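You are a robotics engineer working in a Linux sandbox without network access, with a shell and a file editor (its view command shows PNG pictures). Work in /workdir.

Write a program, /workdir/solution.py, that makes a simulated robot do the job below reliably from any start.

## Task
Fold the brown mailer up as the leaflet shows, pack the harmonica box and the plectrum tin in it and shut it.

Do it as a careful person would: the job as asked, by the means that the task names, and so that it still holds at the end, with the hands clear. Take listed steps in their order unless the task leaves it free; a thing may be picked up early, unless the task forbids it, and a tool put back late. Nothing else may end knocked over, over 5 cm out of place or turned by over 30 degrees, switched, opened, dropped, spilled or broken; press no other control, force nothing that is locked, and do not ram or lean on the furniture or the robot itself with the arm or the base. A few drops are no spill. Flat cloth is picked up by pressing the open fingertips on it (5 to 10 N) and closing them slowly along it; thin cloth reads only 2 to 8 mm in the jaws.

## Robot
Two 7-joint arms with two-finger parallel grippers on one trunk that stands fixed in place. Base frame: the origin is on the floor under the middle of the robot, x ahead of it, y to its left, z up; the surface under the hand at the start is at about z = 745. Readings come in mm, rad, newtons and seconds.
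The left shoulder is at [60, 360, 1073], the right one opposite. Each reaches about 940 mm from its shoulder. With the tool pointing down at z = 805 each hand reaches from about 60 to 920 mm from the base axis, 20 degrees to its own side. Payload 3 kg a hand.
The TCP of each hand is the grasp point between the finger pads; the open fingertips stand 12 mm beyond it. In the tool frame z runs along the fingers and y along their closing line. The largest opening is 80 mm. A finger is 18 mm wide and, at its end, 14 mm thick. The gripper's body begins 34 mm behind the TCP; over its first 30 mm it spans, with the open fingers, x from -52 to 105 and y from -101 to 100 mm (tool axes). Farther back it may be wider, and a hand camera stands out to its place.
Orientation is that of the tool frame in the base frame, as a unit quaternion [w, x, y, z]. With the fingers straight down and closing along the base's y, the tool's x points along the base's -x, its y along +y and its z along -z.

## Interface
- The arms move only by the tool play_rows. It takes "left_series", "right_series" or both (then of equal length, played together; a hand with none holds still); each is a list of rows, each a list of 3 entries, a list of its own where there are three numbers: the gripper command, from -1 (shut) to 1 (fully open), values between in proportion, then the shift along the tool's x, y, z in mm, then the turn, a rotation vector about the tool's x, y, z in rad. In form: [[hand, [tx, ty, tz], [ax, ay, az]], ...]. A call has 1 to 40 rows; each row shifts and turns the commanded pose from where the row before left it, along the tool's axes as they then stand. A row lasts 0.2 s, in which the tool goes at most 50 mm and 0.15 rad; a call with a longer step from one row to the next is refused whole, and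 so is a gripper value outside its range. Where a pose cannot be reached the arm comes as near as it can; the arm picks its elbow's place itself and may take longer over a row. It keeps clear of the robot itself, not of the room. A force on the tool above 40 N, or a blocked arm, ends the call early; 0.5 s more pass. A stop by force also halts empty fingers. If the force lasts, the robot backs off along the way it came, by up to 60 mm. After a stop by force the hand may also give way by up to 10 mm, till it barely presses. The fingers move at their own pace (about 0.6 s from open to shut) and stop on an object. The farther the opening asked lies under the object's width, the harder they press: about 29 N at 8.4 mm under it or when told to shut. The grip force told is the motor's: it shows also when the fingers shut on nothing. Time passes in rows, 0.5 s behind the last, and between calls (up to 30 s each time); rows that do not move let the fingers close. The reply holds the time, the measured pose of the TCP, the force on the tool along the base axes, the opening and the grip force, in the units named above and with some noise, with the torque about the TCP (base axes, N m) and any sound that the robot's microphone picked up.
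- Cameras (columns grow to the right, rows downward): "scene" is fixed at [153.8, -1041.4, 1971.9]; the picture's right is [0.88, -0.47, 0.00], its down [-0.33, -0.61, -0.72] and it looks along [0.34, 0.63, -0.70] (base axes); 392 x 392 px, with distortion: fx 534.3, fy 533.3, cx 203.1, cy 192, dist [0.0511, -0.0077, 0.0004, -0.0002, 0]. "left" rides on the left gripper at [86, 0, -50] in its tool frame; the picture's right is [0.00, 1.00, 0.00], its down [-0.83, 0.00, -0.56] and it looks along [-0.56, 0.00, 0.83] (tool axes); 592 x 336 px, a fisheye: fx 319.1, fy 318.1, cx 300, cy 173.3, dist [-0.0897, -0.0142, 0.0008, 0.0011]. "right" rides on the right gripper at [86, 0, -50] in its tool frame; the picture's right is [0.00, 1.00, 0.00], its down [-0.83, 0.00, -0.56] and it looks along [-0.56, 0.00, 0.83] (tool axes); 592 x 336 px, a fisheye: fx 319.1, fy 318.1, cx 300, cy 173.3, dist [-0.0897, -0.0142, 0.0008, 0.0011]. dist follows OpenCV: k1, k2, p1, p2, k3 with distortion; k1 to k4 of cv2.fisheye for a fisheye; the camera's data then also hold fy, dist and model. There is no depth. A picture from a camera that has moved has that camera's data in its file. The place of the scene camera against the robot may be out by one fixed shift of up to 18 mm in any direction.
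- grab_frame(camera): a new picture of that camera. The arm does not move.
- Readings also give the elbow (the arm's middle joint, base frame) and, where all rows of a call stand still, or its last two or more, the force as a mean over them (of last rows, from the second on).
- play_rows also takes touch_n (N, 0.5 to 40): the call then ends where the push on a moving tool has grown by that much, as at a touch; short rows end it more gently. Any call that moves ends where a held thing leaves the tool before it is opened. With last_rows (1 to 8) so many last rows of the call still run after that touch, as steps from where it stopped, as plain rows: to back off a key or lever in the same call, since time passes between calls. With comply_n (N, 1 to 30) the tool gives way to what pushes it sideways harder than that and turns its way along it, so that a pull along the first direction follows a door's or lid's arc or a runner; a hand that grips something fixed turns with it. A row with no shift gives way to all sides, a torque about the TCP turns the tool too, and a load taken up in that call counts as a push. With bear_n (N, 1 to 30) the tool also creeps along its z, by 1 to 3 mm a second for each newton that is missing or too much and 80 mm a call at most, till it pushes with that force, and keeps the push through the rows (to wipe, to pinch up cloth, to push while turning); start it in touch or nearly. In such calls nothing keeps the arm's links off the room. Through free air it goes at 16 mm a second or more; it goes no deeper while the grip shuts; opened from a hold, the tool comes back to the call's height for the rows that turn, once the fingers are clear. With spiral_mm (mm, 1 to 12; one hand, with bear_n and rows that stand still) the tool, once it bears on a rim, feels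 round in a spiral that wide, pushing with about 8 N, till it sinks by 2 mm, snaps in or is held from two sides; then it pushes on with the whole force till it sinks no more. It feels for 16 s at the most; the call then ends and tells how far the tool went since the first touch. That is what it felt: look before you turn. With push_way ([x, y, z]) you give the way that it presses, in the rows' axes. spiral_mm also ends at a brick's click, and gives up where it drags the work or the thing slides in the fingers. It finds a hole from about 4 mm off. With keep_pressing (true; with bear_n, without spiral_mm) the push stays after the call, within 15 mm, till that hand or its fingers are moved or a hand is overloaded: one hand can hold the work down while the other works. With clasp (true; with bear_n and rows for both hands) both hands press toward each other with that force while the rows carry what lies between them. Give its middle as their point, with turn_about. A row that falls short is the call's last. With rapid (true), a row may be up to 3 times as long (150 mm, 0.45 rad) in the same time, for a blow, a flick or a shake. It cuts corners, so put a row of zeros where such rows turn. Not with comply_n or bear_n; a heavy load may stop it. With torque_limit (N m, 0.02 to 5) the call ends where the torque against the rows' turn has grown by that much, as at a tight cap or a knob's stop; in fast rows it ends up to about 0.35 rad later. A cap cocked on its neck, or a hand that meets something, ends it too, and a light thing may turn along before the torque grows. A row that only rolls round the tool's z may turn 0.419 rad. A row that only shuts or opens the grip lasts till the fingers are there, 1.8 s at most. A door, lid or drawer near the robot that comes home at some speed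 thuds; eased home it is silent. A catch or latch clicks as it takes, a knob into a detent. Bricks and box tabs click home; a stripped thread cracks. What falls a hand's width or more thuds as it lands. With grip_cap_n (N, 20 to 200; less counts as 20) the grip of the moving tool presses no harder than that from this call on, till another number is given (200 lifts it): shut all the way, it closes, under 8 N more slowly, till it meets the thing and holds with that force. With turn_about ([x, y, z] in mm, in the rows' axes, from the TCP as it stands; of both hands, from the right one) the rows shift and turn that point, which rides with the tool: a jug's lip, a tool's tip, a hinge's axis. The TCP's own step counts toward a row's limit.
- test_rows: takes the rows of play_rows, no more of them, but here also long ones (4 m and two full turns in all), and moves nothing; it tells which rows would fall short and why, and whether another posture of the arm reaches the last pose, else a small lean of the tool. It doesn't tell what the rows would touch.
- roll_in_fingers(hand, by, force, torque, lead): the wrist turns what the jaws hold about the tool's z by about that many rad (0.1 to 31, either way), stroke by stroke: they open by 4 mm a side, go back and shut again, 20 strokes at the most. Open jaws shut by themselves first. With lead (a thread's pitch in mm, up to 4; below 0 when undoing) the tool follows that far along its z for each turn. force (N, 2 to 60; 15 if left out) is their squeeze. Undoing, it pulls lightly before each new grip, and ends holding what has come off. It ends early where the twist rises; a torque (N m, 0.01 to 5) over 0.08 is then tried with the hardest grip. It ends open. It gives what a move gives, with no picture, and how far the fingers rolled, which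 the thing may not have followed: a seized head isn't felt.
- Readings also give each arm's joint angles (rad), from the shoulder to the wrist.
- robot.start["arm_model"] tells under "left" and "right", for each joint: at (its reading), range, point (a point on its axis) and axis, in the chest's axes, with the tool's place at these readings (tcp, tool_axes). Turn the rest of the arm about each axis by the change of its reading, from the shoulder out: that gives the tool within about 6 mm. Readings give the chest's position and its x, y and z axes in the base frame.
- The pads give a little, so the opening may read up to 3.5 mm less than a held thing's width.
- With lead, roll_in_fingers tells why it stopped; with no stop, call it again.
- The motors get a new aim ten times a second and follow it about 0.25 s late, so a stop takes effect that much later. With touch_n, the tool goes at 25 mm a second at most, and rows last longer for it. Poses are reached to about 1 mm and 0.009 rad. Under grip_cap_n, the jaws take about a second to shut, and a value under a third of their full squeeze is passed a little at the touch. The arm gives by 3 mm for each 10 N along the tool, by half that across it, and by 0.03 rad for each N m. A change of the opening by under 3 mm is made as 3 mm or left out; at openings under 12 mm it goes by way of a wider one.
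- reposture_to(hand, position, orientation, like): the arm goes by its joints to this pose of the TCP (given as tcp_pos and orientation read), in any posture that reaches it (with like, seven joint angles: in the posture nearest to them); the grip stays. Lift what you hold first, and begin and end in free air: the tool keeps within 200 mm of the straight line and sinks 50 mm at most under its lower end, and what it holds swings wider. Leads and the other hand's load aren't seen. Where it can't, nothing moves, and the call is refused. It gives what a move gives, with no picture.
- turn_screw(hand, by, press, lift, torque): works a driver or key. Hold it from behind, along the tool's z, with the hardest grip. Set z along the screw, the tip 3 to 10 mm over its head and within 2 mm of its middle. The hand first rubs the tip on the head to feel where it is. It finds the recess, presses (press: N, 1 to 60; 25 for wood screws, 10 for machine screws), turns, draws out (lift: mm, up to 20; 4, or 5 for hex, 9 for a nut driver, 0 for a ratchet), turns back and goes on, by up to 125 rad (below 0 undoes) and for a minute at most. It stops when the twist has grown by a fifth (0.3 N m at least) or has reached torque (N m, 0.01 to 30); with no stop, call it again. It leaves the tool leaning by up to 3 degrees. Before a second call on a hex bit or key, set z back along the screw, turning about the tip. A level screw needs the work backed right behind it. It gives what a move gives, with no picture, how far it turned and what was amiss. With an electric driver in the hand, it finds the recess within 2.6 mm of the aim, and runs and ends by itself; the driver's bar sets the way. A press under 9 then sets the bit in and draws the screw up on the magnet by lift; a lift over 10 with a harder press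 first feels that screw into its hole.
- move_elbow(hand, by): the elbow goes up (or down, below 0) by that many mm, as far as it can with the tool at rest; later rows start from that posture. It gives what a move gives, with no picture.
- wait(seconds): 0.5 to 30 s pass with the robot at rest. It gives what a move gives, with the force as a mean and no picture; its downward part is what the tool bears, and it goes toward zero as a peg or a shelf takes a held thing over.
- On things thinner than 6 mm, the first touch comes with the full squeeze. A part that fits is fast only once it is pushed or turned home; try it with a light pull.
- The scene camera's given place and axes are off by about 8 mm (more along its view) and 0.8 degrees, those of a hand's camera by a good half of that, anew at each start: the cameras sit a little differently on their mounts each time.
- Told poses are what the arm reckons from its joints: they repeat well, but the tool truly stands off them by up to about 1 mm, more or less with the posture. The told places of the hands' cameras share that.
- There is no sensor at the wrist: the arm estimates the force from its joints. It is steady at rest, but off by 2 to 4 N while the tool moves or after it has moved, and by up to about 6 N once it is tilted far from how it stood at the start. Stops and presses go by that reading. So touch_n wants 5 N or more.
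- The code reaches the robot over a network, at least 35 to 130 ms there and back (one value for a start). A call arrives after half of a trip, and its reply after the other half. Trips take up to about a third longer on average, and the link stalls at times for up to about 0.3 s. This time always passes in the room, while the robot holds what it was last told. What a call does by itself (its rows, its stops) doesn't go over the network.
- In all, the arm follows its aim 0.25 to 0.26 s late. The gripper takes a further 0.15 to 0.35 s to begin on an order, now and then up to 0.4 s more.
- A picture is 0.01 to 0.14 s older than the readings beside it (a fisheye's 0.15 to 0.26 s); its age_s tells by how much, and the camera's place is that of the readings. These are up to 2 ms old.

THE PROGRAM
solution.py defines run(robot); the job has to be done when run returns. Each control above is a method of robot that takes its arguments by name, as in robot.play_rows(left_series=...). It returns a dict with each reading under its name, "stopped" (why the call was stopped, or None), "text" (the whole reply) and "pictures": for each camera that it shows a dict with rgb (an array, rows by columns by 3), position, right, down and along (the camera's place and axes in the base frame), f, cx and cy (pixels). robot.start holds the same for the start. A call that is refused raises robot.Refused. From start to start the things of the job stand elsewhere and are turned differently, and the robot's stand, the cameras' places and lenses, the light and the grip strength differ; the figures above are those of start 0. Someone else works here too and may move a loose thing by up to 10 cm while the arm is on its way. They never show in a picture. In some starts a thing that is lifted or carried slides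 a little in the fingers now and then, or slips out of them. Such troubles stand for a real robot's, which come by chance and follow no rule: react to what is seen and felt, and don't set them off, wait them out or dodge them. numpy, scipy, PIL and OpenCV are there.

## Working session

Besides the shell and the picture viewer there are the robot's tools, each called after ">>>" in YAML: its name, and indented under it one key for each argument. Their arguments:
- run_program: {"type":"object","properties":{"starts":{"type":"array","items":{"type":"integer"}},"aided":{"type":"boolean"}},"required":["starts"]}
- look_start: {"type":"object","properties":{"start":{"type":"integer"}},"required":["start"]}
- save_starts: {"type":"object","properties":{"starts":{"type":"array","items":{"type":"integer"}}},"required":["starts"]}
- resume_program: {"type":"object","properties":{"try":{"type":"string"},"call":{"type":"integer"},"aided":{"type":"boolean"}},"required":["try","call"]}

Start 0 reads:
time_s: 0.0
left_tcp_pos: [636.8, 239.6, 1033.9]
left_orientation: [0.0, 0.0, 1.0, 0.0]
left_wrist_force: [0.0, 0.0, 0.0]
left_wrist_torque: [0.0, 0.0, 0.0]
left_grip_width: 80.0
left_gripper_force: 0.1
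left_joint angles: [0.112, 0.159, 0.099, 1.965, -0.017, 1.019, 0.218]
left_elbow: [189.2, 337.0, 1371.9]
right_tcp_pos: [612.0, -283.9, 1047.5]
right_orientation: [0.0, 0.0, 1.0, 0.0]
right_wrist_force: [0.0, 0.0, 0.0]
right_wrist_torque: [0.0, 0.0, 0.0]
right_grip_width: 80.0
right_gripper_force: 0.1
right_joint angles: [0.096, 0.051, 0.042, 2.068, -0.002, 1.023, 0.138]
right_elbow: [157.9, -346.9, 1384.0]
chest position: [-0.0, -0.0, 1073.1]
chest axes: [[1.0, 0.0, 0.0], [0.0, 1.0, 0.0], [0.0, 0.0, 1.0]]
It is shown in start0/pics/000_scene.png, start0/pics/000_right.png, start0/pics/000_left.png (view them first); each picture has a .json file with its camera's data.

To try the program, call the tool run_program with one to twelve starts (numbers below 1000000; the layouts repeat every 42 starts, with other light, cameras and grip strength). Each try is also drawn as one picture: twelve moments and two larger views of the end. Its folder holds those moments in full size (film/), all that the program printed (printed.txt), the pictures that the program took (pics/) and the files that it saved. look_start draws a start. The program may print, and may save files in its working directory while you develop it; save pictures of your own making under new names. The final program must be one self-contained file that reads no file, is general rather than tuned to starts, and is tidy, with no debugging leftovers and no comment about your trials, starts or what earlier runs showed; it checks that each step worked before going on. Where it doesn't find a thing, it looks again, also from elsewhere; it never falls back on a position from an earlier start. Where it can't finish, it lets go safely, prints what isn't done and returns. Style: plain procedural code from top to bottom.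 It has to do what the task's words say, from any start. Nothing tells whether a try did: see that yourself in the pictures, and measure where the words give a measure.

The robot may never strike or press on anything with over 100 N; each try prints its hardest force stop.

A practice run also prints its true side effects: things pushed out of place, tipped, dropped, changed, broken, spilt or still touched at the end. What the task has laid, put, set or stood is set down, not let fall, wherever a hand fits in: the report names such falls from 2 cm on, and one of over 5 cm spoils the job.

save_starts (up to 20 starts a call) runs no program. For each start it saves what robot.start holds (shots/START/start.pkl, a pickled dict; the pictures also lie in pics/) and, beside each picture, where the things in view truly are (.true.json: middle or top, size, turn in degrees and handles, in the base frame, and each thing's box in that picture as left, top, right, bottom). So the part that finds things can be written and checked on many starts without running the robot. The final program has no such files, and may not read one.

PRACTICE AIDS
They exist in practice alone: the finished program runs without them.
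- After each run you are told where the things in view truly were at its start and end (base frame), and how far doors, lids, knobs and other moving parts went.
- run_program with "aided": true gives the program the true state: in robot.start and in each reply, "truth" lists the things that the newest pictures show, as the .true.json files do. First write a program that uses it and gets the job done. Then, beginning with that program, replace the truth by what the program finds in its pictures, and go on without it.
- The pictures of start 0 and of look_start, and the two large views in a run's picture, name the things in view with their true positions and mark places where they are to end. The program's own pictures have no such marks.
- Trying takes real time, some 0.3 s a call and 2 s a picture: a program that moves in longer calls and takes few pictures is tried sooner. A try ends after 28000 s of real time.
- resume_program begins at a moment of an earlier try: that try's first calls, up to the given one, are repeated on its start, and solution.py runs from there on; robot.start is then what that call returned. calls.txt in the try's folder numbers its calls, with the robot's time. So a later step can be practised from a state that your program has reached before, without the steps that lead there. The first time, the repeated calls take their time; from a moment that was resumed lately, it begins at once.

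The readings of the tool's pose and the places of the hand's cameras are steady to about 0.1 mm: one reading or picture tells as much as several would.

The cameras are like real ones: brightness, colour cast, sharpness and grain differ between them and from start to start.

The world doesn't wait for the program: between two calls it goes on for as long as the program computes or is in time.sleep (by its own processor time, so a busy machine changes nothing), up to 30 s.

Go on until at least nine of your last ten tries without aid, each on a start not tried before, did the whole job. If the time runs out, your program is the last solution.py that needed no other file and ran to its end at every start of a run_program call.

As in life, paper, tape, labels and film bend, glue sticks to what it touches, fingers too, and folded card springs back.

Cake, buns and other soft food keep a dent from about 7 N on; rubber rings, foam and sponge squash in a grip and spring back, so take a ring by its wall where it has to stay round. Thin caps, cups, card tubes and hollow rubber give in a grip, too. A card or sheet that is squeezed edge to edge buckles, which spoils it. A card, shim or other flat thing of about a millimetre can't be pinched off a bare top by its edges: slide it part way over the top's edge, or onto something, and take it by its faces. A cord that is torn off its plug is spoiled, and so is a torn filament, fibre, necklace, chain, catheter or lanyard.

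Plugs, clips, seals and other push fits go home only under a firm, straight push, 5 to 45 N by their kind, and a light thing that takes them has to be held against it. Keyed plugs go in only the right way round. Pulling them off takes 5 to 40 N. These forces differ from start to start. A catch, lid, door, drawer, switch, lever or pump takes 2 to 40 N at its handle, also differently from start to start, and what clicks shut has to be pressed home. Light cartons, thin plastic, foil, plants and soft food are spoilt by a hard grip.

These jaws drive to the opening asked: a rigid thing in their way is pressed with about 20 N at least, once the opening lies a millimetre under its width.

```bash
cd /workdir; ls -laR . | head -50; for f in start0/pics/*.json; do echo $f; cat $f; echo; done; nproc; free -g; python3 -c "import cv2, numpy, scipy; print(cv2.__version__, numpy.__version__, scipy.__version__)"
```

```text
.:
total 16
drwxr-xr-x  4 agent agent 4096 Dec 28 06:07 .
drwxr-xr-x 22 root  root  4096 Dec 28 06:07 ..
drwxr-xr-x  2 agent agent 4096 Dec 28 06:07 pics
drwxr-xr-x  3 agent agent 4096 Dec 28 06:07 start0

./pics:
total 8
drwxr-xr-x 2 agent agent 4096 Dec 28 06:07 .
drwxr-xr-x 4 agent agent 4096 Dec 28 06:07 ..

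./start0:
total 12
drwxr-xr-x 3 agent agent 4096 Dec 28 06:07 .
drwxr-xr-x 4 agent agent 4096 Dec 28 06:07 ..
drwxr-xr-x 2 agent agent 4096 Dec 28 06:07 pics

./start0/pics:
total 932
drwxr-xr-x 2 agent agent   4096 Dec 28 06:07 .
drwxr-xr-x 3 agent agent   4096 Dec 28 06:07 ..
-rw-r--r-- 1 agent agent    270 Jan  1  1970 000_left.json
-rw-r--r-- 1 agent agent 317894 Jan  1  1970 000_left.png
-rw-r--r-- 1 agent agent    272 Jan  1  1970 000_right.json
-rw-r--r-- 1 agent agent 330703 Jan  1  1970 000_right.png
-rw-r--r-- 1 agent agent    276 Jan  1  1970 000_scene.json
-rw-r--r-- 1 agent agent 279039 Jan  1  1970 000_scene.png
start0/pics/000_left.json
{"position": [550.2, 239.4, 1084.4], "right": [0.0001, 1.0, -0.0011], "down": [0.8265, 0.0005, 0.5629], "along": [0.5629, -0.001, -0.8265], "f": 319.1, "cx": 300.0, "cy": 173.3, "fy": 318.1, "dist": [-0.0897, -0.0142, 0.0008, 0.0011], "model": "fisheye", "age_s": 0.212}
start0/pics/000_right.json
{"position": [525.4, -284.5, 1098.3], "right": [-0.001, 1.0, -0.0008], "down": [0.8267, 0.0013, 0.5626], "along": [0.5626, -0.0001, -0.8267], "f": 319.1, "cx": 300.0, "cy": 173.3, "fy": 318.1, "dist": [-0.0897, -0.0142, 0.0008, 0.0011], "model": "fisheye", "age_s": 0.228}
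start0/pics/000_scene.json
{"position": [153.8, -1041.4, 1971.9], "right": [0.8807, -0.4736, 0.0], "down": [-0.3293, -0.6124, -0.7187], "along": [0.3404, 0.633, -0.6953], "f": 534.3, "cx": 203.1, "cy": 192.0, "fy": 533.3, "dist": [0.0511, -0.0077, 0.0004, -0.0002, 0], "model": "radial", "age_s": 0.036}
2
               total        used        free      shared  buff/cache   available
Mem:               3           0           3           0           0           3
Swap:              0           0           0
4.12.0 2.3.5 1.16.1
```

View /workdir/start0/pics/000_scene.png

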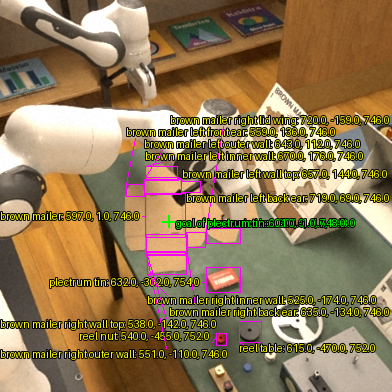

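View /workdir/start0/pics/000_right.png

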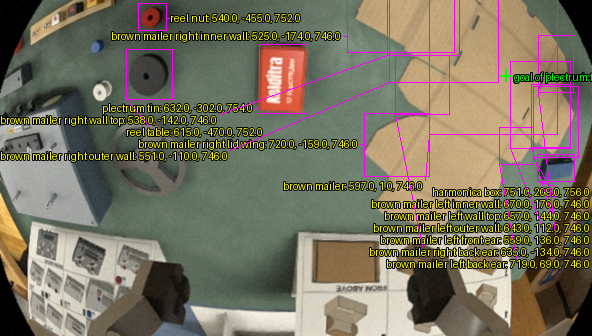

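View /workdir/start0/pics/000_left.png

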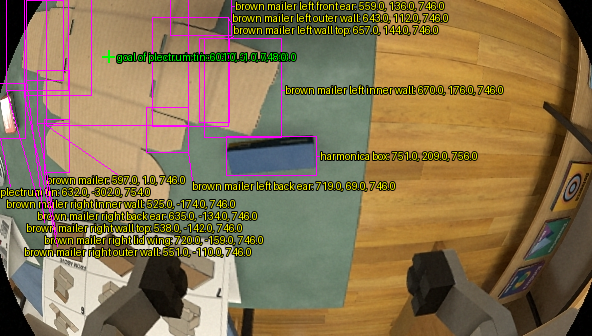

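>>> save_starts:
  starts: [0,1,2,3,4,5,6,7,8,9,10,11,12,13,14,15,16,17,18,19]

```text
shots/0: start.pkl, pics/000_scene.true.json, pics/000_right.true.json, pics/000_left.true.json
shots/1: start.pkl, pics/000_scene.true.json, pics/000_right.true.json, pics/000_left.true.json
shots/2: start.pkl, pics/000_scene.true.json, pics/000_right.true.json, pics/000_left.true.json
shots/3: start.pkl, pics/000_scene.true.json, pics/000_right.true.json, pics/000_left.true.json
shots/4: start.pkl, pics/000_scene.true.json, pics/000_right.true.json, pics/000_left.true.json
shots/5: start.pkl, pics/000_scene.true.json, pics/000_right.true.json, pics/000_left.true.json
shots/6: start.pkl, pics/000_scene.true.json, pics/000_right.true.json, pics/000_left.true.json
shots/7: start.pkl, pics/000_scene.true.json, pics/000_right.true.json, pics/000_left.true.json
shots/8: start.pkl, pics/000_scene.true.json, pics/000_right.true.json, pics/000_left.true.json
shots/9: start.pkl, pics/000_scene.true.json, pics/000_right.true.json, pics/000_left.true.json
shots/10: start.pkl, pics/000_scene.true.json, pics/000_right.true.json, pics/000_left.true.json
shots/11: start.pkl, pics/000_scene.true.json, pics/000_right.true.json, pics/000_left.true.json
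shots/12: start.pkl, pics/000_scene.true.json, pics/000_right.true.json, pics/000_left.true.json
shots/13: start.pkl, pics/000_scene.true.json, pics/000_right.true.json, pics/000_left.true.json
shots/14: start.pkl, pics/000_scene.true.json, pics/000_right.true.json, pics/000_left.true.json
shots/15: start.pkl, pics/000_scene.true.json, pics/000_right.true.json, pics/000_left.true.json
shots/16: start.pkl, pics/000_scene.true.json, pics/000_right.true.json, pics/000_left.true.json
shots/17: start.pkl, pics/000_scene.true.json, pics/000_right.true.json, pics/000_left.true.json
shots/18: start.pkl, pics/000_scene.true.json, pics/000_right.true.json, pics/000_left.true.json
shots/19: start.pkl, pics/000_scene.true.json, pics/000_right.true.json, pics/000_left.true.json
```

>>> look_start:
  start: 1

```text
time_s: 0.0
left_tcp_pos: [625.5, 276.6, 1005.1]
left_orientation: [0.0, 0.0, 1.0, 0.0]
left_wrist_force: [0.0, 0.0, 0.0]
left_wrist_torque: [0.0, 0.0, 0.0]
left_grip_width: 80.0
left_gripper_force: 0.1
left_joint angles: [0.094, 0.14, 0.052, 2.068, -0.01, 0.932, 0.154]
left_elbow: [185.0, 344.0, 1374.1]
right_tcp_pos: [543.0, -171.6, 987.7]
right_orientation: [-0.001, 0.0, 1.0, 0.0]
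right_wrist_force: [0.0, 0.0, 0.0]
right_wrist_torque: [0.0, 0.0, 0.0]
right_grip_width: 80.0
right_gripper_force: 0.0
right_joint angles: [0.293, 0.019, 0.079, 2.276, -0.002, 0.848, 0.374]
right_elbow: [142.0, -328.0, 1387.0]
chest position: [-0.1, 0.1, 1073.0]
chest axes: [[1.0, -0.0002, 0.0], [0.0002, 1.0, 0.0], [0.0, 0.0, 1.0]]
pictures: runs/002_start1/pics/000_scene.png, runs/002_start1/pics/000_right.png, runs/002_start1/pics/000_left.png
```

```bash
cd /workdir; ls -R shots/0; cat shots/0/pics/000_scene.true.json; echo; python3 -c "
import pickle
d=pickle.load(open('shots/0/start.pkl','rb'))
for k,v in d.items():
    if k=='pictures':
        for c,p in v.items(): print(c,{a:(b if a!='rgb' else b.shape) for a,b in p.items()})
    else: print(k,v)
"
```

```text
shots/0:
pics
start.pkl

shots/0/pics:
000_left.json
000_left.png
000_left.true.json
000_right.json
000_right.png
000_right.true.json
000_scene.json
000_scene.png
000_scene.true.json
{"time_s": 0.0, "things": [{"name": "brown mailer", "centre": [597.0, 1.0, 746.0], "size": [176.0, 113.0, 3.0], "yaw": -113.0, "tilt": 0, "foot_top_z": [745.0, 748.0], "box": [145, 193, 185, 237]}, {"name": "harmonica box", "centre": [751.0, 209.0, 756.0], "size": [105.0, 34.0, 22.0], "yaw": 95.0, "tilt": 0, "foot_top_z": [745.0, 767.0]}, {"name": "brown mailer inside", "top": [601.0, -1.0, 748.0], "size": [132.0, 86.0], "yaw": -113.0}, {"name": "plectrum tin", "centre": [632.0, -302.0, 754.0], "size": [79.0, 51.0, 19.0], "yaw": 176.0, "tilt": 0, "foot_top_z": [745.0, 764.0], "box": [206, 267, 240, 292]}, {"name": "brown mailer left inner wall", "centre": [670.0, 176.0, 746.0], "handles": [[679.0, 197.0, 746.0]], "moves": "turns", "axis": [0.92, -0.38, 0.0], "pivot": [658.0, 147.0, 746.0], "now": 0.0, "shut_open": [90.0, 0.0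], "box": [145, 166, 177, 180]}, {"name": "brown mailer left wall top", "centre": [657.0, 144.0, 746.0], "moves": "turns", "axis": [0.92, -0.38, 0.0], "pivot": [655.0, 141.0, 746.0], "now": 0.0, "shut_open": [90.0, 0.0], "box": [145, 177, 178, 180]}, {"name": "brown mailer left outer wall", "centre": [643.0, 112.0, 746.0], "moves": "turns", "axis": [0.92, -0.38, 0.0], "pivot": [631.0, 82.0, 746.0], "now": -0.0, "shut_open": [90.0, 0.0], "box": [144, 179, 181, 194]}, {"name": "brown mailer left front ear", "centre": [559.0, 136.0, 746.0], "handles": [[570.0, 152.0, 746.0]], "moves": "turns", "axis": [0.92, -0.38, 0.0], "pivot": [548.0, 113.0, 746.0], "now": -0.0, "shut_open": [90.0, 0.0], "box": [126, 184, 144, 196]}, {"name": "brown mailer right inner wall", "centre": [525.0, -174.0, 746.0], "handles": [[516.0, -195.0, 746.0]], "moves": "turns", "axis": [-0.92, 0.38, 0.0], "pivot": [537.0, -145.0, 746.0], "now": 0.0, "shut_open": [90.0, 0.0], "box": [147, 252, 186, 274]}, {"name": "brown mailer right back ear", "centre": [635.0, -134.0, 746.0], "handles": [[624.0, -150.0, 746.0]], "moves": "turns", "axis": [-0.92, 0.38, 0.0], "pivot": [647.0, -112.0, 746.0], "now": 0.0, "shut_open": [90.0, 0.0], "box": [186, 232, 205, 247]}, {"name": "brown mailer right wall top", "centre": [538.0, -142.0, 746.0], "moves": "turns", "axis": [-0.92, 0.38, 0.0], "pivot": [539.0, -139.0, 746.0], "now": 0.0, "shut_open": [90.0, 0.0], "box": [147, 251, 185, 255]}, {"name": "brown mailer right lid wing", "centre": [720.0, -159.0, 746.0], "handles": [[722.0, -184.0, 746.0]], "moves": "turns", "axis": [-0.92, 0.38, 0.0], "pivot": [727.0, -136.0, 746.0], "now": 0.0, "shut_open": [90.0, 0.0], "box": [206, 228, 240, 243]}, {"name": "brown mailer left back ear", "centre": [719.0, 69.0, 746.0], "handles":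 [[723.0, 89.0, 746.0]], "moves": "turns", "axis": [0.92, -0.38, 0.0], "pivot": [712.0, 45.0, 746.0], "now": 0.0, "shut_open": [90.0, 0.0], "box": [181, 181, 200, 192]}, {"name": "reel nut", "centre": [540.0, -455.0, 752.0], "size": [27.0, 27.0, 15.0], "yaw": -90.0, "tilt": 0, "foot_top_z": [745.0, 760.0], "box": [216, 333, 226, 345]}, {"name": "reel table", "centre": [615.0, -470.0, 752.0], "size": [54.0, 54.0, 14.0], "yaw": -90.0, "tilt": 0, "foot_top_z": [745.0, 759.0], "box": [239, 321, 261, 342]}, {"name": "brown mailer right outer wall", "centre": [551.0, -110.0, 746.0], "moves": "turns", "axis": [-0.92, 0.38, 0.0], "pivot": [563.0, -81.0, 746.0], "now": -0.0, "shut_open": [90.0, 0.0], "box": [146, 234, 187, 254]}]}
stopped None
text time_s: 0.0
left_tcp_pos: [636.8, 239.6, 1033.9]
left_orientation: [0.0, 0.0, 1.0, 0.0]
left_wrist_force: [0.0, 0.0, 0.0]
left_wrist_torque: [0.0, 0.0, 0.0]
left_grip_width: 80.0
left_gripper_force: 0.1
left_joint angles: [0.112, 0.159, 0.099, 1.965, -0.017, 1.019, 0.218]
left_elbow: [189.2, 337.0, 1371.9]
right_tcp_pos: [612.0, -283.9, 1047.5]
right_orientation: [0.0, 0.0, 1.0, 0.0]
right_wrist_force: [0.0, 0.0, 0.0]
right_wrist_torque: [0.0, 0.0, 0.0]
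right_grip_width: 80.0
right_gripper_force: 0.1
right_joint angles: [0.096, 0.051, 0.042, 2.068, -0.002, 1.023, 0.138]
right_elbow: [157.9, -346.9, 1384.0]
chest position: [-0.0, -0.0, 1073.1]
chest axes: [[1.0, 0.0, 0.0], [0.0, 1.0, 0.0], [0.0, 0.0, 1.0]]
time_s 0.0
left_tcp_pos [636.8, 239.6, 1033.9]
left_orientation [0.0, 0.0, 1.0, 0.0]
left_wrist_force [0.0, 0.0, 0.0]
left_wrist_torque [0.0, 0.0, 0.0]
left_grip_width 80.0
left_gripper_force 0.1
left_joint angles [0.112, 0.159, 0.099, 1.965, -0.017, 1.019, 0.218]
left_elbow [189.2, 337.0, 1371.9]
right_tcp_pos [612.0, -283.9, 1047.5]
right_orientation [0.0, 0.0, 1.0, 0.0]
right_wrist_force [0.0, 0.0, 0.0]
right_wrist_torque [0.0, 0.0, 0.0]
right_grip_width 80.0
right_gripper_force 0.1
right_joint angles [0.096, 0.051, 0.042, 2.068, -0.002, 1.023, 0.138]
right_elbow [157.9, -346.9, 1384.0]
chest position [-0.0, -0.0, 1073.1]
chest axes [[1.0, 0.0, 0.0], [0.0, 1.0, 0.0], [0.0, 0.0, 1.0]]
scene {'position': array([  153.8, -1041.4,  1971.9]), 'right': array([ 0.8807, -0.4736,  0.    ]), 'down': array([-0.3293, -0.6124, -0.7187]), 'along': array([ 0.3404,  0.633 , -0.6953]), 'f': 534.3, 'cx': 203.1, 'cy': 192.0, 'fy': 533.3, 'dist': array([ 0.0511, -0.0077,  0.0004, -0.0002,  0.    ]), 'model': 'radial', 'age_s': 0.036, 'rgb': (392, 392, 3)}
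right {'position': array([ 525.4, -284.5, 1098.3]), 'right': array([-1.e-03,  1.e+00, -8.e-04]), 'down': array([0.8267, 0.0013, 0.5626]), 'along': array([ 5.626e-01, -1.000e-04, -8.267e-01]), 'f': 319.1, 'cx': 300.0, 'cy': 173.3, 'fy': 318.1, 'dist': array([-0.0897, -0.0142,  0.0008,  0.0011]), 'model': 'fisheye', 'age_s': 0.228, 'rgb': (336, 592, 3)}
left {'position': array([ 550.2,  239.4, 1084.4]), 'right': array([ 1.0e-04,  1.0e+00, -1.1e-03]), 'down': array([8.265e-01, 5.000e-04, 5.629e-01]), 'along': array([ 0.5629, -0.001 , -0.8265]), 'f': 319.1, 'cx': 300.0, 'cy': 173.3, 'fy': 318.1, 'dist': array([-0.0897, -0.0142,  0.0008,  0.0011]), 'model': 'fisheye', 'age_s': 0.212, 'rgb': (336, 592, 3)}
arm_model {'left': {'at': [0.11153, 0.15865, 0.09879, 1.96524, -0.01815, 1.0184, 0.21799], 'range': [[-2.86234, 2.86234], [-1.72788, 1.72788], [-2.86234, 2.86234], [0.10472, 3.03687], [-2.86234, 2.86234], [-0.57596, 3.12414], [-3.64774, 2.07694]], 'point': [[60.0, 360.0, 0.0], [60.0, 360.0, 0.0], [109.6, 354.4, 312.0], [189.3, 337.3, 299.1], [551.0, 258.5, 167.8], [551.0, 258.5, 167.8], [636.9, 239.4, 60.8]], 'axis': [[0.0, 0.0, -1.0], [0.1113, 0.9938, 0.0], [-0.157, 0.0176, -0.9874], [0.2076, 0.9781, -0.0156], [-0.831, 0.1847, 0.5246], [0.2169, 0.9762, -0.0001], [-0.0001, 0.0001, 1.0]], 'slides': [False, False, False, False, False, False, False], 'tcp': [636.9, 239.4, -39.2], 'tool_axes': [[-1.0, 0.0006, -0.0001], [0.0006, 1.0, -0.0001], [0.0001, -0.0001, -1.0]]}, 'right': {'at': [0.09669, 0.05114, 0.04102, 2.06787, -0.00244, 1.02311, 0.13875], 'range': [[-2.86234, 2.86234], [-1.72788, 1.72788], [-2.86234, 2.86234], [0.10472, 3.03687], [-2.86234, 2.86234], [-0.57596, 3.12414], [-3.64774, 2.07694]], 'point': [[60.0, -360.0, 0.0], [60.0, -360.0, 0.0], [76.1, -358.4, 315.6], [157.7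, -347.1, 311.4], [524.9, -296.0, 181.6], [524.9, -296.0, 181.6], [612.0, -283.8, 74.6]], 'axis': [[0.0, 0.0, 1.0], [-0.0965, 0.9953, 0.0], [0.051, 0.0049, 0.9987], [-0.1372, 0.9905, 0.0021], [0.8452, 0.1182, -0.5212], [-0.1384, 0.9904, 0.0001], [-0.0006, 0.0, -1.0]], 'slides': [False, False, False, False, False, False, False], 'tcp': [611.9, -283.8, -25.4], 'tool_axes': [[-1.0, -0.0002, 0.0006], [-0.0002, 1.0, 0.0], [-0.0006, 0.0, -1.0]]}}
```

```bash
cd /workdir; mkdir -p v; python3 -c "
import cv2,numpy as np
for c in ['scene','left','right']:
    im=cv2.imread(f'shots/0/pics/000_{c}.png'); s=3 if c=='scene' else 2.5
    cv2.imwrite(f'v/s0_{c}.png',cv2.resize(im,None,fx=s,fy=s,interpolation=cv2.INTER_CUBIC))
"
```

```text
(no output)
```

View /workdir/v/s0_scene.png

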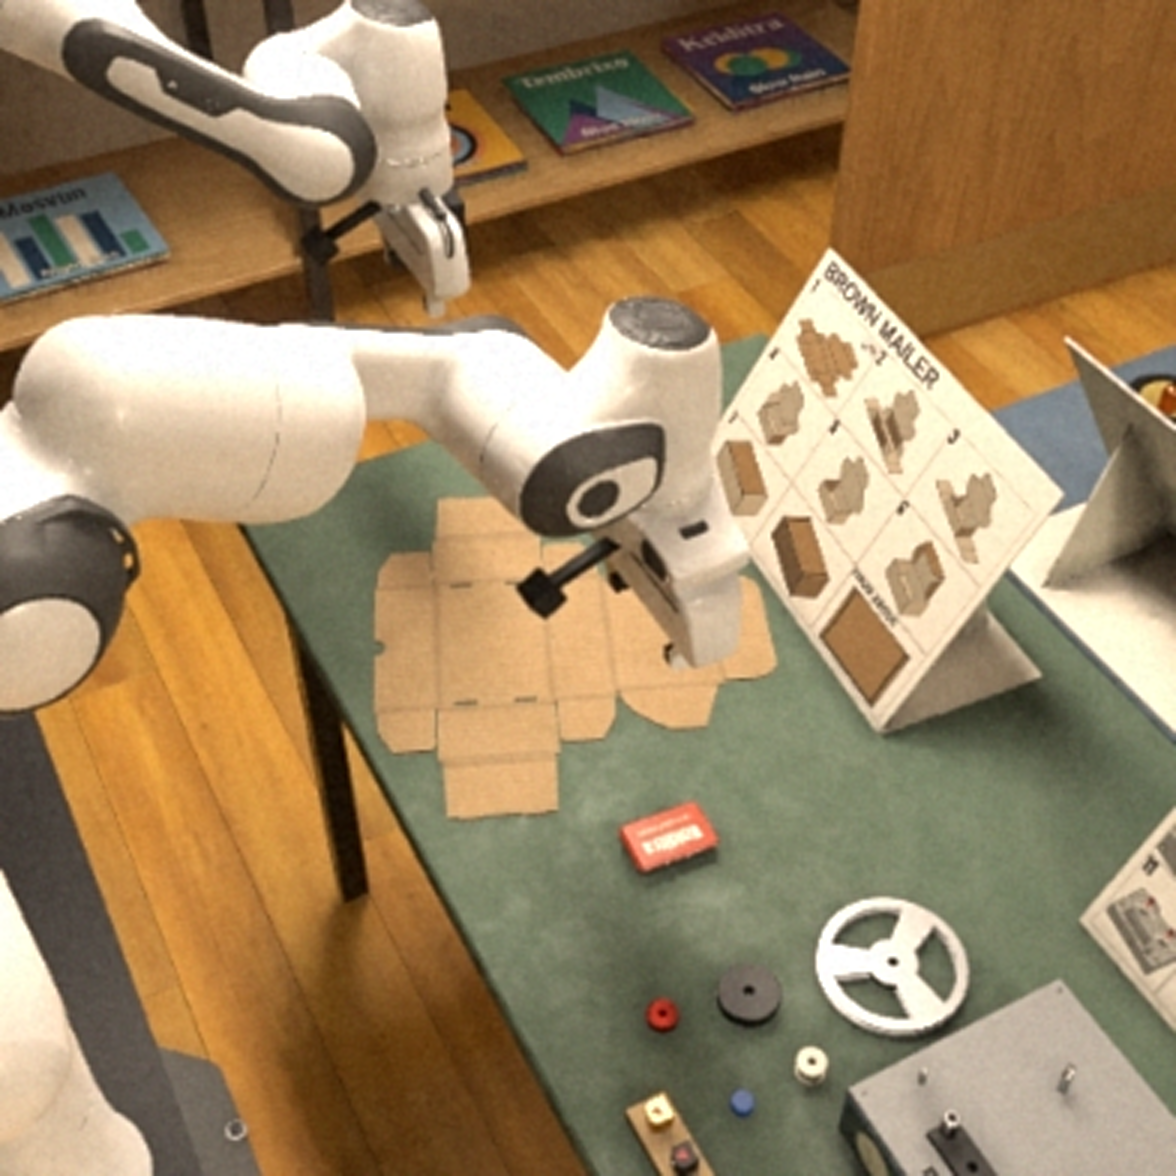

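View /workdir/v/s0_right.png

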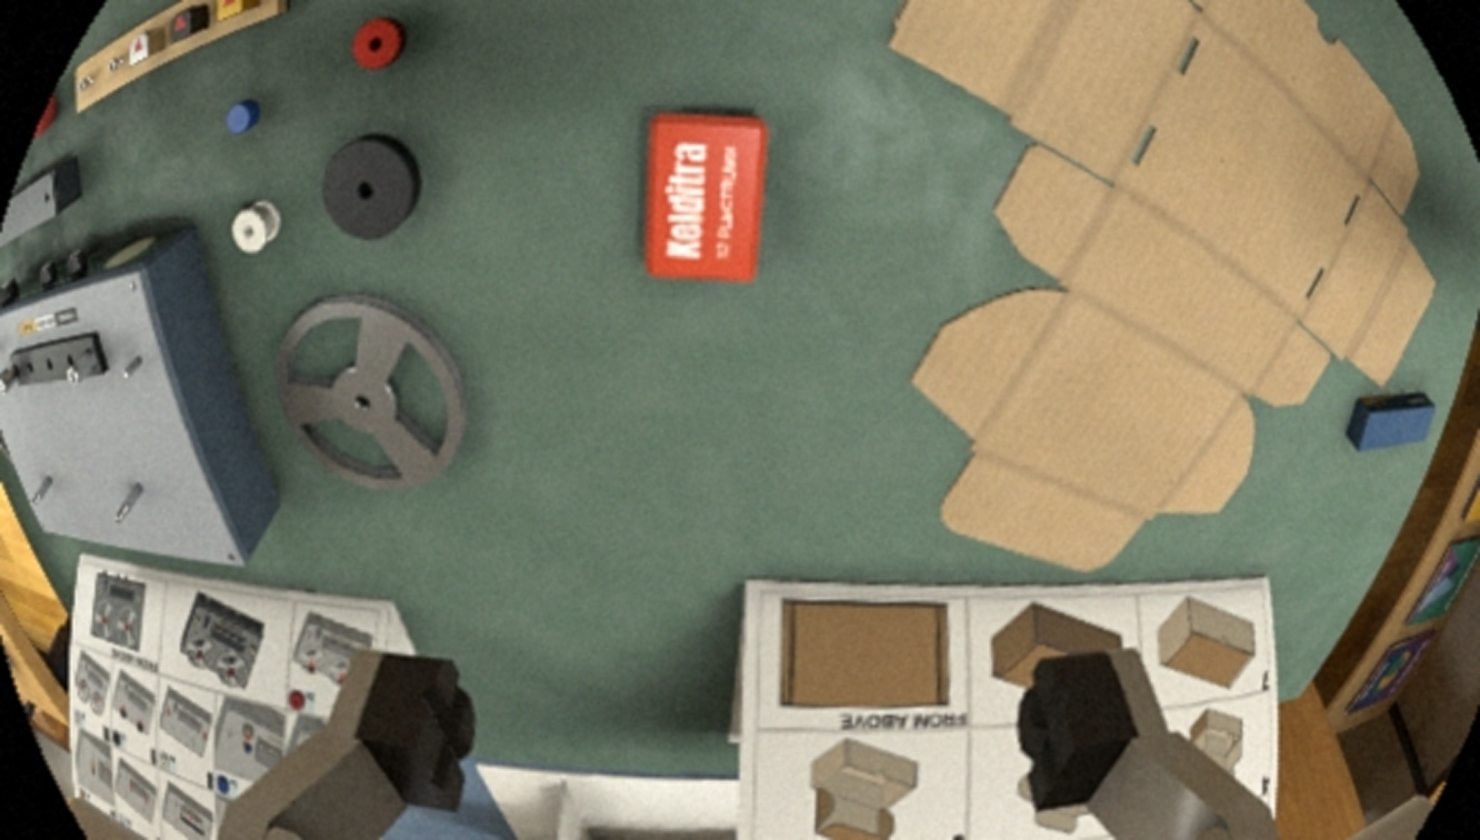

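>>> save_starts:
  starts: [20,21,22,23,24,25,26,27,28,29,30,31,32,33,34,35,36,37,38,39]

```text
shots/20: start.pkl, pics/000_scene.true.json, pics/000_right.true.json, pics/000_left.true.json
shots/21: start.pkl, pics/000_scene.true.json, pics/000_right.true.json, pics/000_left.true.json
shots/22: start.pkl, pics/000_scene.true.json, pics/000_right.true.json, pics/000_left.true.json
shots/23: start.pkl, pics/000_scene.true.json, pics/000_right.true.json, pics/000_left.true.json
shots/24: start.pkl, pics/000_scene.true.json, pics/000_right.true.json, pics/000_left.true.json
shots/25: start.pkl, pics/000_scene.true.json, pics/000_right.true.json, pics/000_left.true.json
shots/26: start.pkl, pics/000_scene.true.json, pics/000_right.true.json, pics/000_left.true.json
shots/27: start.pkl, pics/000_scene.true.json, pics/000_right.true.json, pics/000_left.true.json
shots/28: start.pkl, pics/000_scene.true.json, pics/000_right.true.json, pics/000_left.true.json
shots/29: start.pkl, pics/000_scene.true.json, pics/000_right.true.json, pics/000_left.true.json
shots/30: start.pkl, pics/000_scene.true.json, pics/000_right.true.json, pics/000_left.true.json
shots/31: start.pkl, pics/000_scene.true.json, pics/000_right.true.json, pics/000_left.true.json
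shots/32: start.pkl, pics/000_scene.true.json, pics/000_right.true.json, pics/000_left.true.json
shots/33: start.pkl, pics/000_scene.true.json, pics/000_right.true.json, pics/000_left.true.json
shots/34: start.pkl, pics/000_scene.true.json, pics/000_right.true.json, pics/000_left.true.json
shots/35: start.pkl, pics/000_scene.true.json, pics/000_right.true.json, pics/000_left.true.json
shots/36: start.pkl, pics/000_scene.true.json, pics/000_right.true.json, pics/000_left.true.json
shots/37: start.pkl, pics/000_scene.true.json, pics/000_right.true.json, pics/000_left.true.json
shots/38: start.pkl, pics/000_scene.true.json, pics/000_right.true.json, pics/000_left.true.json
shots/39: start.pkl, pics/000_scene.true.json, pics/000_right.true.json, pics/000_left.true.json
```

>>> save_starts:
  starts: [40,41,42,43]

```text
shots/40: start.pkl, pics/000_scene.true.json, pics/000_right.true.json, pics/000_left.true.json
shots/41: start.pkl, pics/000_scene.true.json, pics/000_right.true.json, pics/000_left.true.json
shots/42: start.pkl, pics/000_scene.true.json, pics/000_right.true.json, pics/000_left.true.json
shots/43: start.pkl, pics/000_scene.true.json, pics/000_right.true.json, pics/000_left.true.json
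```

```bash
cd /workdir; python3 -c "
import cv2,numpy as np,json
for k in range(2):
    ims=[cv2.imread(f'shots/{i}/pics/000_scene.png') for i in range(k*12,k*12+12)]
    print([i.shape for i in ims])
    ims=[cv2.resize(i,(392,392)) for i in ims]
    cv2.imwrite(f'v/m{k}.png',np.vstack([np.hstack(ims[r*4:r*4+4]) for r in range(3)]))
for i in range(44):
    T={}
    for c in ['scene','left','right']:
        for t in json.load(open(f'shots/{i}/pics/000_{c}.true.json'))['things']: T[t['name']]=t
    print(i,[(n[:9],T[n]['centre'],T[n]['size'],T[n]['yaw']) for n in ['brown mailer','harmonica box','plectrum tin'] if n in T])
"
```

```text
[(392, 392, 3), (392, 392, 3), (392, 392, 3), (392, 392, 3), (392, 392, 3), (392, 392, 3), (392, 392, 3), (392, 392, 3), (392, 392, 3), (392, 392, 3), (392, 392, 3), (392, 392, 3)]
[(392, 392, 3), (392, 392, 3), (392, 392, 3), (392, 392, 3), (392, 392, 3), (392, 392, 3), (392, 392, 3), (392, 392, 3), (392, 392, 3), (392, 392, 3), (392, 392, 3), (392, 392, 3)]
0 [('brown mai', [597.0, 1.0, 746.0], [176.0, 113.0, 3.0], -113.0), ('harmonica', [751.0, 209.0, 756.0], [105.0, 34.0, 22.0], 95.0), ('plectrum ', [632.0, -302.0, 754.0], [79.0, 51.0, 19.0], 176.0)]
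1 [('brown mai', [513.0, 23.0, 746.0], [176.0, 113.0, 3.0], -100.0), ('harmonica', [676.0, 212.0, 756.0], [105.0, 34.0, 22.0], 70.0), ('plectrum ', [613.0, -250.0, 754.0], [79.0, 51.0, 19.0], 87.0)]
2 [('brown mai', [567.0, -18.0, 746.0], [176.0, 113.0, 3.0], -81.0), ('harmonica', [798.0, 248.0, 756.0], [105.0, 34.0, 22.0], 63.0), ('plectrum ', [887.0, -198.0, 754.0], [79.0, 51.0, 19.0], 26.0)]
3 [('brown mai', [449.0, 72.0, 746.0], [176.0, 113.0, 3.0], -65.0), ('harmonica', [575.0, 368.0, 756.0], [105.0, 34.0, 22.0], -69.0), ('plectrum ', [693.0, -99.0, 754.0], [79.0, 51.0, 19.0], -31.0)]
4 [('brown mai', [568.0, -50.0, 746.0], [176.0, 113.0, 3.0], -65.0), ('harmonica', [681.0, 221.0, 756.0], [105.0, 34.0, 22.0], -155.0), ('plectrum ', [778.0, -147.0, 754.0], [79.0, 51.0, 19.0], 85.0)]
5 [('brown mai', [491.0, 12.0, 746.0], [176.0, 113.0, 3.0], -121.0), ('harmonica', [675.0, 321.0, 756.0], [105.0, 34.0, 22.0], 127.0), ('plectrum ', [749.0, -240.0, 754.0], [79.0, 51.0, 19.0], -151.0)]
6 [('brown mai', [577.0, -133.0, 746.0], [176.0, 113.0, 3.0], -83.0), ('harmonica', [642.0, 267.0, 756.0], [105.0, 34.0, 22.0], 16.0), ('plectrum ', [717.0, -341.0, 754.0], [79.0, 51.0, 19.0], 65.0)]
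7 [('brown mai', [567.0, 53.0, 746.0], [176.0, 113.0, 3.0], -96.0), ('harmonica', [701.0, 358.0, 756.0], [105.0, 34.0, 22.0], -2.0), ('plectrum ', [694.0, -192.0, 754.0], [79.0, 51.0, 19.0], -58.0)]
8 [('brown mai', [504.0, 62.0, 746.0], [176.0, 113.0, 3.0], -71.0), ('harmonica', [646.0, 308.0, 756.0], [105.0, 34.0, 22.0], -148.0), ('plectrum ', [567.0, -215.0, 754.0], [79.0, 51.0, 19.0], 69.0)]
9 [('brown mai', [551.0, 119.0, 746.0], [176.0, 113.0, 3.0], -86.0), ('harmonica', [754.0, 315.0, 756.0], [105.0, 34.0, 22.0], 2.0), ('plectrum ', [732.0, -114.0, 754.0], [79.0, 51.0, 19.0], 136.0)]
10 [('brown mai', [578.0, -31.0, 746.0], [176.0, 113.0, 3.0], -97.0), ('harmonica', [758.0, 193.0, 756.0], [105.0, 34.0, 22.0], 110.0), ('plectrum ', [680.0, -277.0, 754.0], [79.0, 51.0, 19.0], -81.0)]
11 [('brown mai', [596.0, 87.0, 746.0], [176.0, 113.0, 3.0], 131.0), ('harmonica', [713.0, 281.0, 756.0], [105.0, 34.0, 22.0], -70.0), ('plectrum ', [701.0, -198.0, 754.0], [79.0, 51.0, 19.0], 138.0)]
12 [('brown mai', [510.0, 62.0, 746.0], [176.0, 113.0, 3.0], -74.0), ('harmonica', [712.0, 370.0, 756.0], [105.0, 34.0, 22.0], -117.0), ('plectrum ', [675.0, -204.0, 754.0], [79.0, 51.0, 19.0], 63.0)]
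13 [('brown mai', [510.0, -28.0, 746.0], [176.0, 113.0, 3.0], -76.0), ('harmonica', [726.0, 167.0, 756.0], [105.0, 34.0, 22.0], 172.0), ('plectrum ', [589.0, -330.0, 754.0], [79.0, 51.0, 19.0], 67.0)]
14 [('brown mai', [531.0, 37.0, 746.0], [176.0, 113.0, 3.0], 16.0), ('harmonica', [697.0, 264.0, 756.0], [105.0, 34.0, 22.0], -143.0), ('plectrum ', [675.0, -249.0, 754.0], [79.0, 51.0, 19.0], 20.0)]
15 [('brown mai', [530.0, 52.0, 746.0], [176.0, 113.0, 3.0], -92.0), ('harmonica', [702.0, 238.0, 756.0], [105.0, 34.0, 22.0], 51.0), ('plectrum ', [644.0, -212.0, 754.0], [79.0, 51.0, 19.0], -36.0)]
16 [('brown mai', [510.0, 97.0, 746.0], [176.0, 113.0, 3.0], -120.0), ('harmonica', [695.0, 312.0, 756.0], [105.0, 34.0, 22.0], -98.0), ('plectrum ', [721.0, -260.0, 754.0], [79.0, 51.0, 19.0], -157.0)]
17 [('brown mai', [565.0, 7.0, 746.0], [176.0, 113.0, 3.0], -108.0), ('harmonica', [808.0, 171.0, 756.0], [105.0, 34.0, 22.0], -96.0), ('plectrum ', [824.0, -276.0, 754.0], [79.0, 51.0, 19.0], 84.0)]
18 [('brown mai', [519.0, -75.0, 746.0], [176.0, 113.0, 3.0], -70.0), ('harmonica', [705.0, 154.0, 756.0], [105.0, 34.0, 22.0], -171.0), ('plectrum ', [721.0, -270.0, 754.0], [79.0, 51.0, 19.0], -59.0)]
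19 [('brown mai', [562.0, 29.0, 746.0], [176.0, 113.0, 3.0], -130.0), ('harmonica', [719.0, 230.0, 756.0], [105.0, 34.0, 22.0], -55.0), ('plectrum ', [716.0, -249.0, 754.0], [79.0, 51.0, 19.0], 143.0)]
20 [('brown mai', [491.0, 61.0, 746.0], [176.0, 113.0, 3.0], -66.0), ('harmonica', [748.0, 317.0, 756.0], [105.0, 34.0, 22.0], 156.0), ('plectrum ', [742.0, -235.0, 754.0], [79.0, 51.0, 19.0], -145.0)]
21 [('brown mai', [416.0, -54.0, 746.0], [176.0, 113.0, 3.0], -99.0), ('harmonica', [602.0, 163.0, 756.0], [105.0, 34.0, 22.0], -46.0), ('plectrum ', [521.0, -366.0, 754.0], [79.0, 51.0, 19.0], -107.0)]
22 [('brown mai', [632.0, -165.0, 746.0], [176.0, 113.0, 3.0], -104.0), ('harmonica', [794.0, 163.0, 756.0], [105.0, 34.0, 22.0], 38.0), ('plectrum ', [845.0, -377.0, 754.0], [79.0, 51.0, 19.0], -116.0)]
23 [('brown mai', [543.0, -5.0, 746.0], [176.0, 113.0, 3.0], -96.0), ('harmonica', [691.0, 245.0, 756.0], [105.0, 34.0, 22.0], -40.0), ('plectrum ', [688.0, -356.0, 754.0], [79.0, 51.0, 19.0], 85.0)]
24 [('brown mai', [581.0, 8.0, 746.0], [176.0, 113.0, 3.0], -81.0), ('harmonica', [685.0, 299.0, 756.0], [105.0, 34.0, 22.0], -53.0), ('plectrum ', [746.0, -193.0, 754.0], [79.0, 51.0, 19.0], -114.0)]
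25 [('brown mai', [553.0, 25.0, 746.0], [176.0, 113.0, 3.0], -116.0), ('harmonica', [713.0, 335.0, 756.0], [105.0, 34.0, 22.0], 65.0), ('plectrum ', [738.0, -251.0, 754.0], [79.0, 51.0, 19.0], -6.0)]
26 [('brown mai', [427.0, 162.0, 746.0], [176.0, 113.0, 3.0], -104.0), ('harmonica', [588.0, 331.0, 756.0], [105.0, 34.0, 22.0], 180.0), ('plectrum ', [655.0, -123.0, 754.0], [79.0, 51.0, 19.0], -106.0)]
27 [('brown mai', [536.0, 157.0, 746.0], [176.0, 113.0, 3.0], -78.0), ('harmonica', [707.0, 374.0, 756.0], [105.0, 34.0, 22.0], -4.0), ('plectrum ', [751.0, -166.0, 754.0], [79.0, 51.0, 19.0], -129.0)]
28 [('brown mai', [600.0, -9.0, 746.0], [176.0, 113.0, 3.0], 50.0), ('harmonica', [674.0, 245.0, 756.0], [105.0, 34.0, 22.0], -134.0), ('plectrum ', [784.0, -327.0, 754.0], [79.0, 51.0, 19.0], 77.0)]
29 [('brown mai', [591.0, -112.0, 746.0], [176.0, 113.0, 3.0], -89.0), ('harmonica', [718.0, 130.0, 756.0], [105.0, 34.0, 22.0], -139.0), ('plectrum ', [797.0, -330.0, 754.0], [79.0, 51.0, 19.0], -89.0)]
30 [('brown mai', [469.0, 6.0, 746.0], [176.0, 113.0, 3.0], -92.0), ('harmonica', [598.0, 214.0, 756.0], [105.0, 34.0, 22.0], -112.0), ('plectrum ', [643.0, -279.0, 754.0], [79.0, 51.0, 19.0], -165.0)]
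31 [('brown mai', [569.0, 24.0, 746.0], [176.0, 113.0, 3.0], -93.0), ('harmonica', [795.0, 267.0, 756.0], [105.0, 34.0, 22.0], 55.0), ('plectrum ', [705.0, -243.0, 754.0], [79.0, 51.0, 19.0], -91.0)]
32 [('brown mai', [538.0, 157.0, 746.0], [176.0, 113.0, 3.0], -78.0), ('harmonica', [694.0, 395.0, 756.0], [105.0, 34.0, 22.0], -131.0), ('plectrum ', [705.0, -177.0, 754.0], [79.0, 51.0, 19.0], 63.0)]
33 [('brown mai', [499.0, -9.0, 746.0], [176.0, 113.0, 3.0], -116.0), ('harmonica', [673.0, 273.0, 756.0], [105.0, 34.0, 22.0], 28.0), ('plectrum ', [672.0, -296.0, 754.0], [79.0, 51.0, 19.0], -151.0)]
34 [('brown mai', [522.0, -55.0, 746.0], [176.0, 113.0, 3.0], -120.0), ('harmonica', [667.0, 216.0, 756.0], [105.0, 34.0, 22.0], 22.0), ('plectrum ', [662.0, -339.0, 754.0], [79.0, 51.0, 19.0], 84.0)]
35 [('brown mai', [579.0, 69.0, 746.0], [176.0, 113.0, 3.0], -110.0), ('harmonica', [710.0, 283.0, 756.0], [105.0, 34.0, 22.0], 118.0), ('plectrum ', [716.0, -222.0, 754.0], [79.0, 51.0, 19.0], -76.0)]
36 [('brown mai', [592.0, -18.0, 746.0], [176.0, 113.0, 3.0], -88.0), ('harmonica', [811.0, 325.0, 756.0], [105.0, 34.0, 22.0], 17.0), ('plectrum ', [762.0, -229.0, 754.0], [79.0, 51.0, 19.0], 130.0)]
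37 [('brown mai', [551.0, -89.0, 746.0], [176.0, 113.0, 3.0], -74.0), ('harmonica', [807.0, 258.0, 756.0], [105.0, 34.0, 22.0], -166.0), ('plectrum ', [789.0, -241.0, 754.0], [79.0, 51.0, 19.0], -99.0)]
38 [('brown mai', [469.0, 18.0, 746.0], [176.0, 113.0, 3.0], -86.0), ('harmonica', [735.0, 334.0, 756.0], [105.0, 34.0, 22.0], -90.0), ('plectrum ', [713.0, -220.0, 754.0], [79.0, 51.0, 19.0], 74.0)]
39 [('brown mai', [442.0, -113.0, 746.0], [176.0, 113.0, 3.0], -89.0), ('harmonica', [641.0, 246.0, 756.0], [105.0, 34.0, 22.0], 41.0), ('plectrum ', [765.0, -233.0, 754.0], [79.0, 51.0, 19.0], 1.0)]
40 [('brown mai', [547.0, -68.0, 746.0], [176.0, 113.0, 3.0], -89.0), ('harmonica', [763.0, 147.0, 756.0], [105.0, 34.0, 22.0], -25.0), ('plectrum ', [708.0, -343.0, 754.0], [79.0, 51.0, 19.0], 82.0)]
41 [('brown mai', [454.0, -133.0, 746.0], [176.0, 113.0, 3.0], -98.0), ('harmonica', [606.0, 133.0, 756.0], [105.0, 34.0, 22.0], 47.0), ('plectrum ', [629.0, -355.0, 754.0], [79.0, 51.0, 19.0], 94.0)]
42 [('brown mai', [597.0, 1.0, 746.0], [176.0, 113.0, 3.0], -113.0), ('harmonica', [751.0, 208.0, 756.0], [105.0, 34.0, 22.0], 95.0), ('plectrum ', [632.0, -303.0, 754.0], [79.0, 51.0, 19.0], 176.0)]
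43 [('brown mai', [513.0, 23.0, 746.0], [176.0, 113.0, 3.0], -100.0), ('harmonica', [676.0, 212.0, 756.0], [105.0, 34.0, 22.0], 70.0), ('plectrum ', [613.0, -250.0, 754.0], [79.0, 51.0, 19.0], 87.0)]
```

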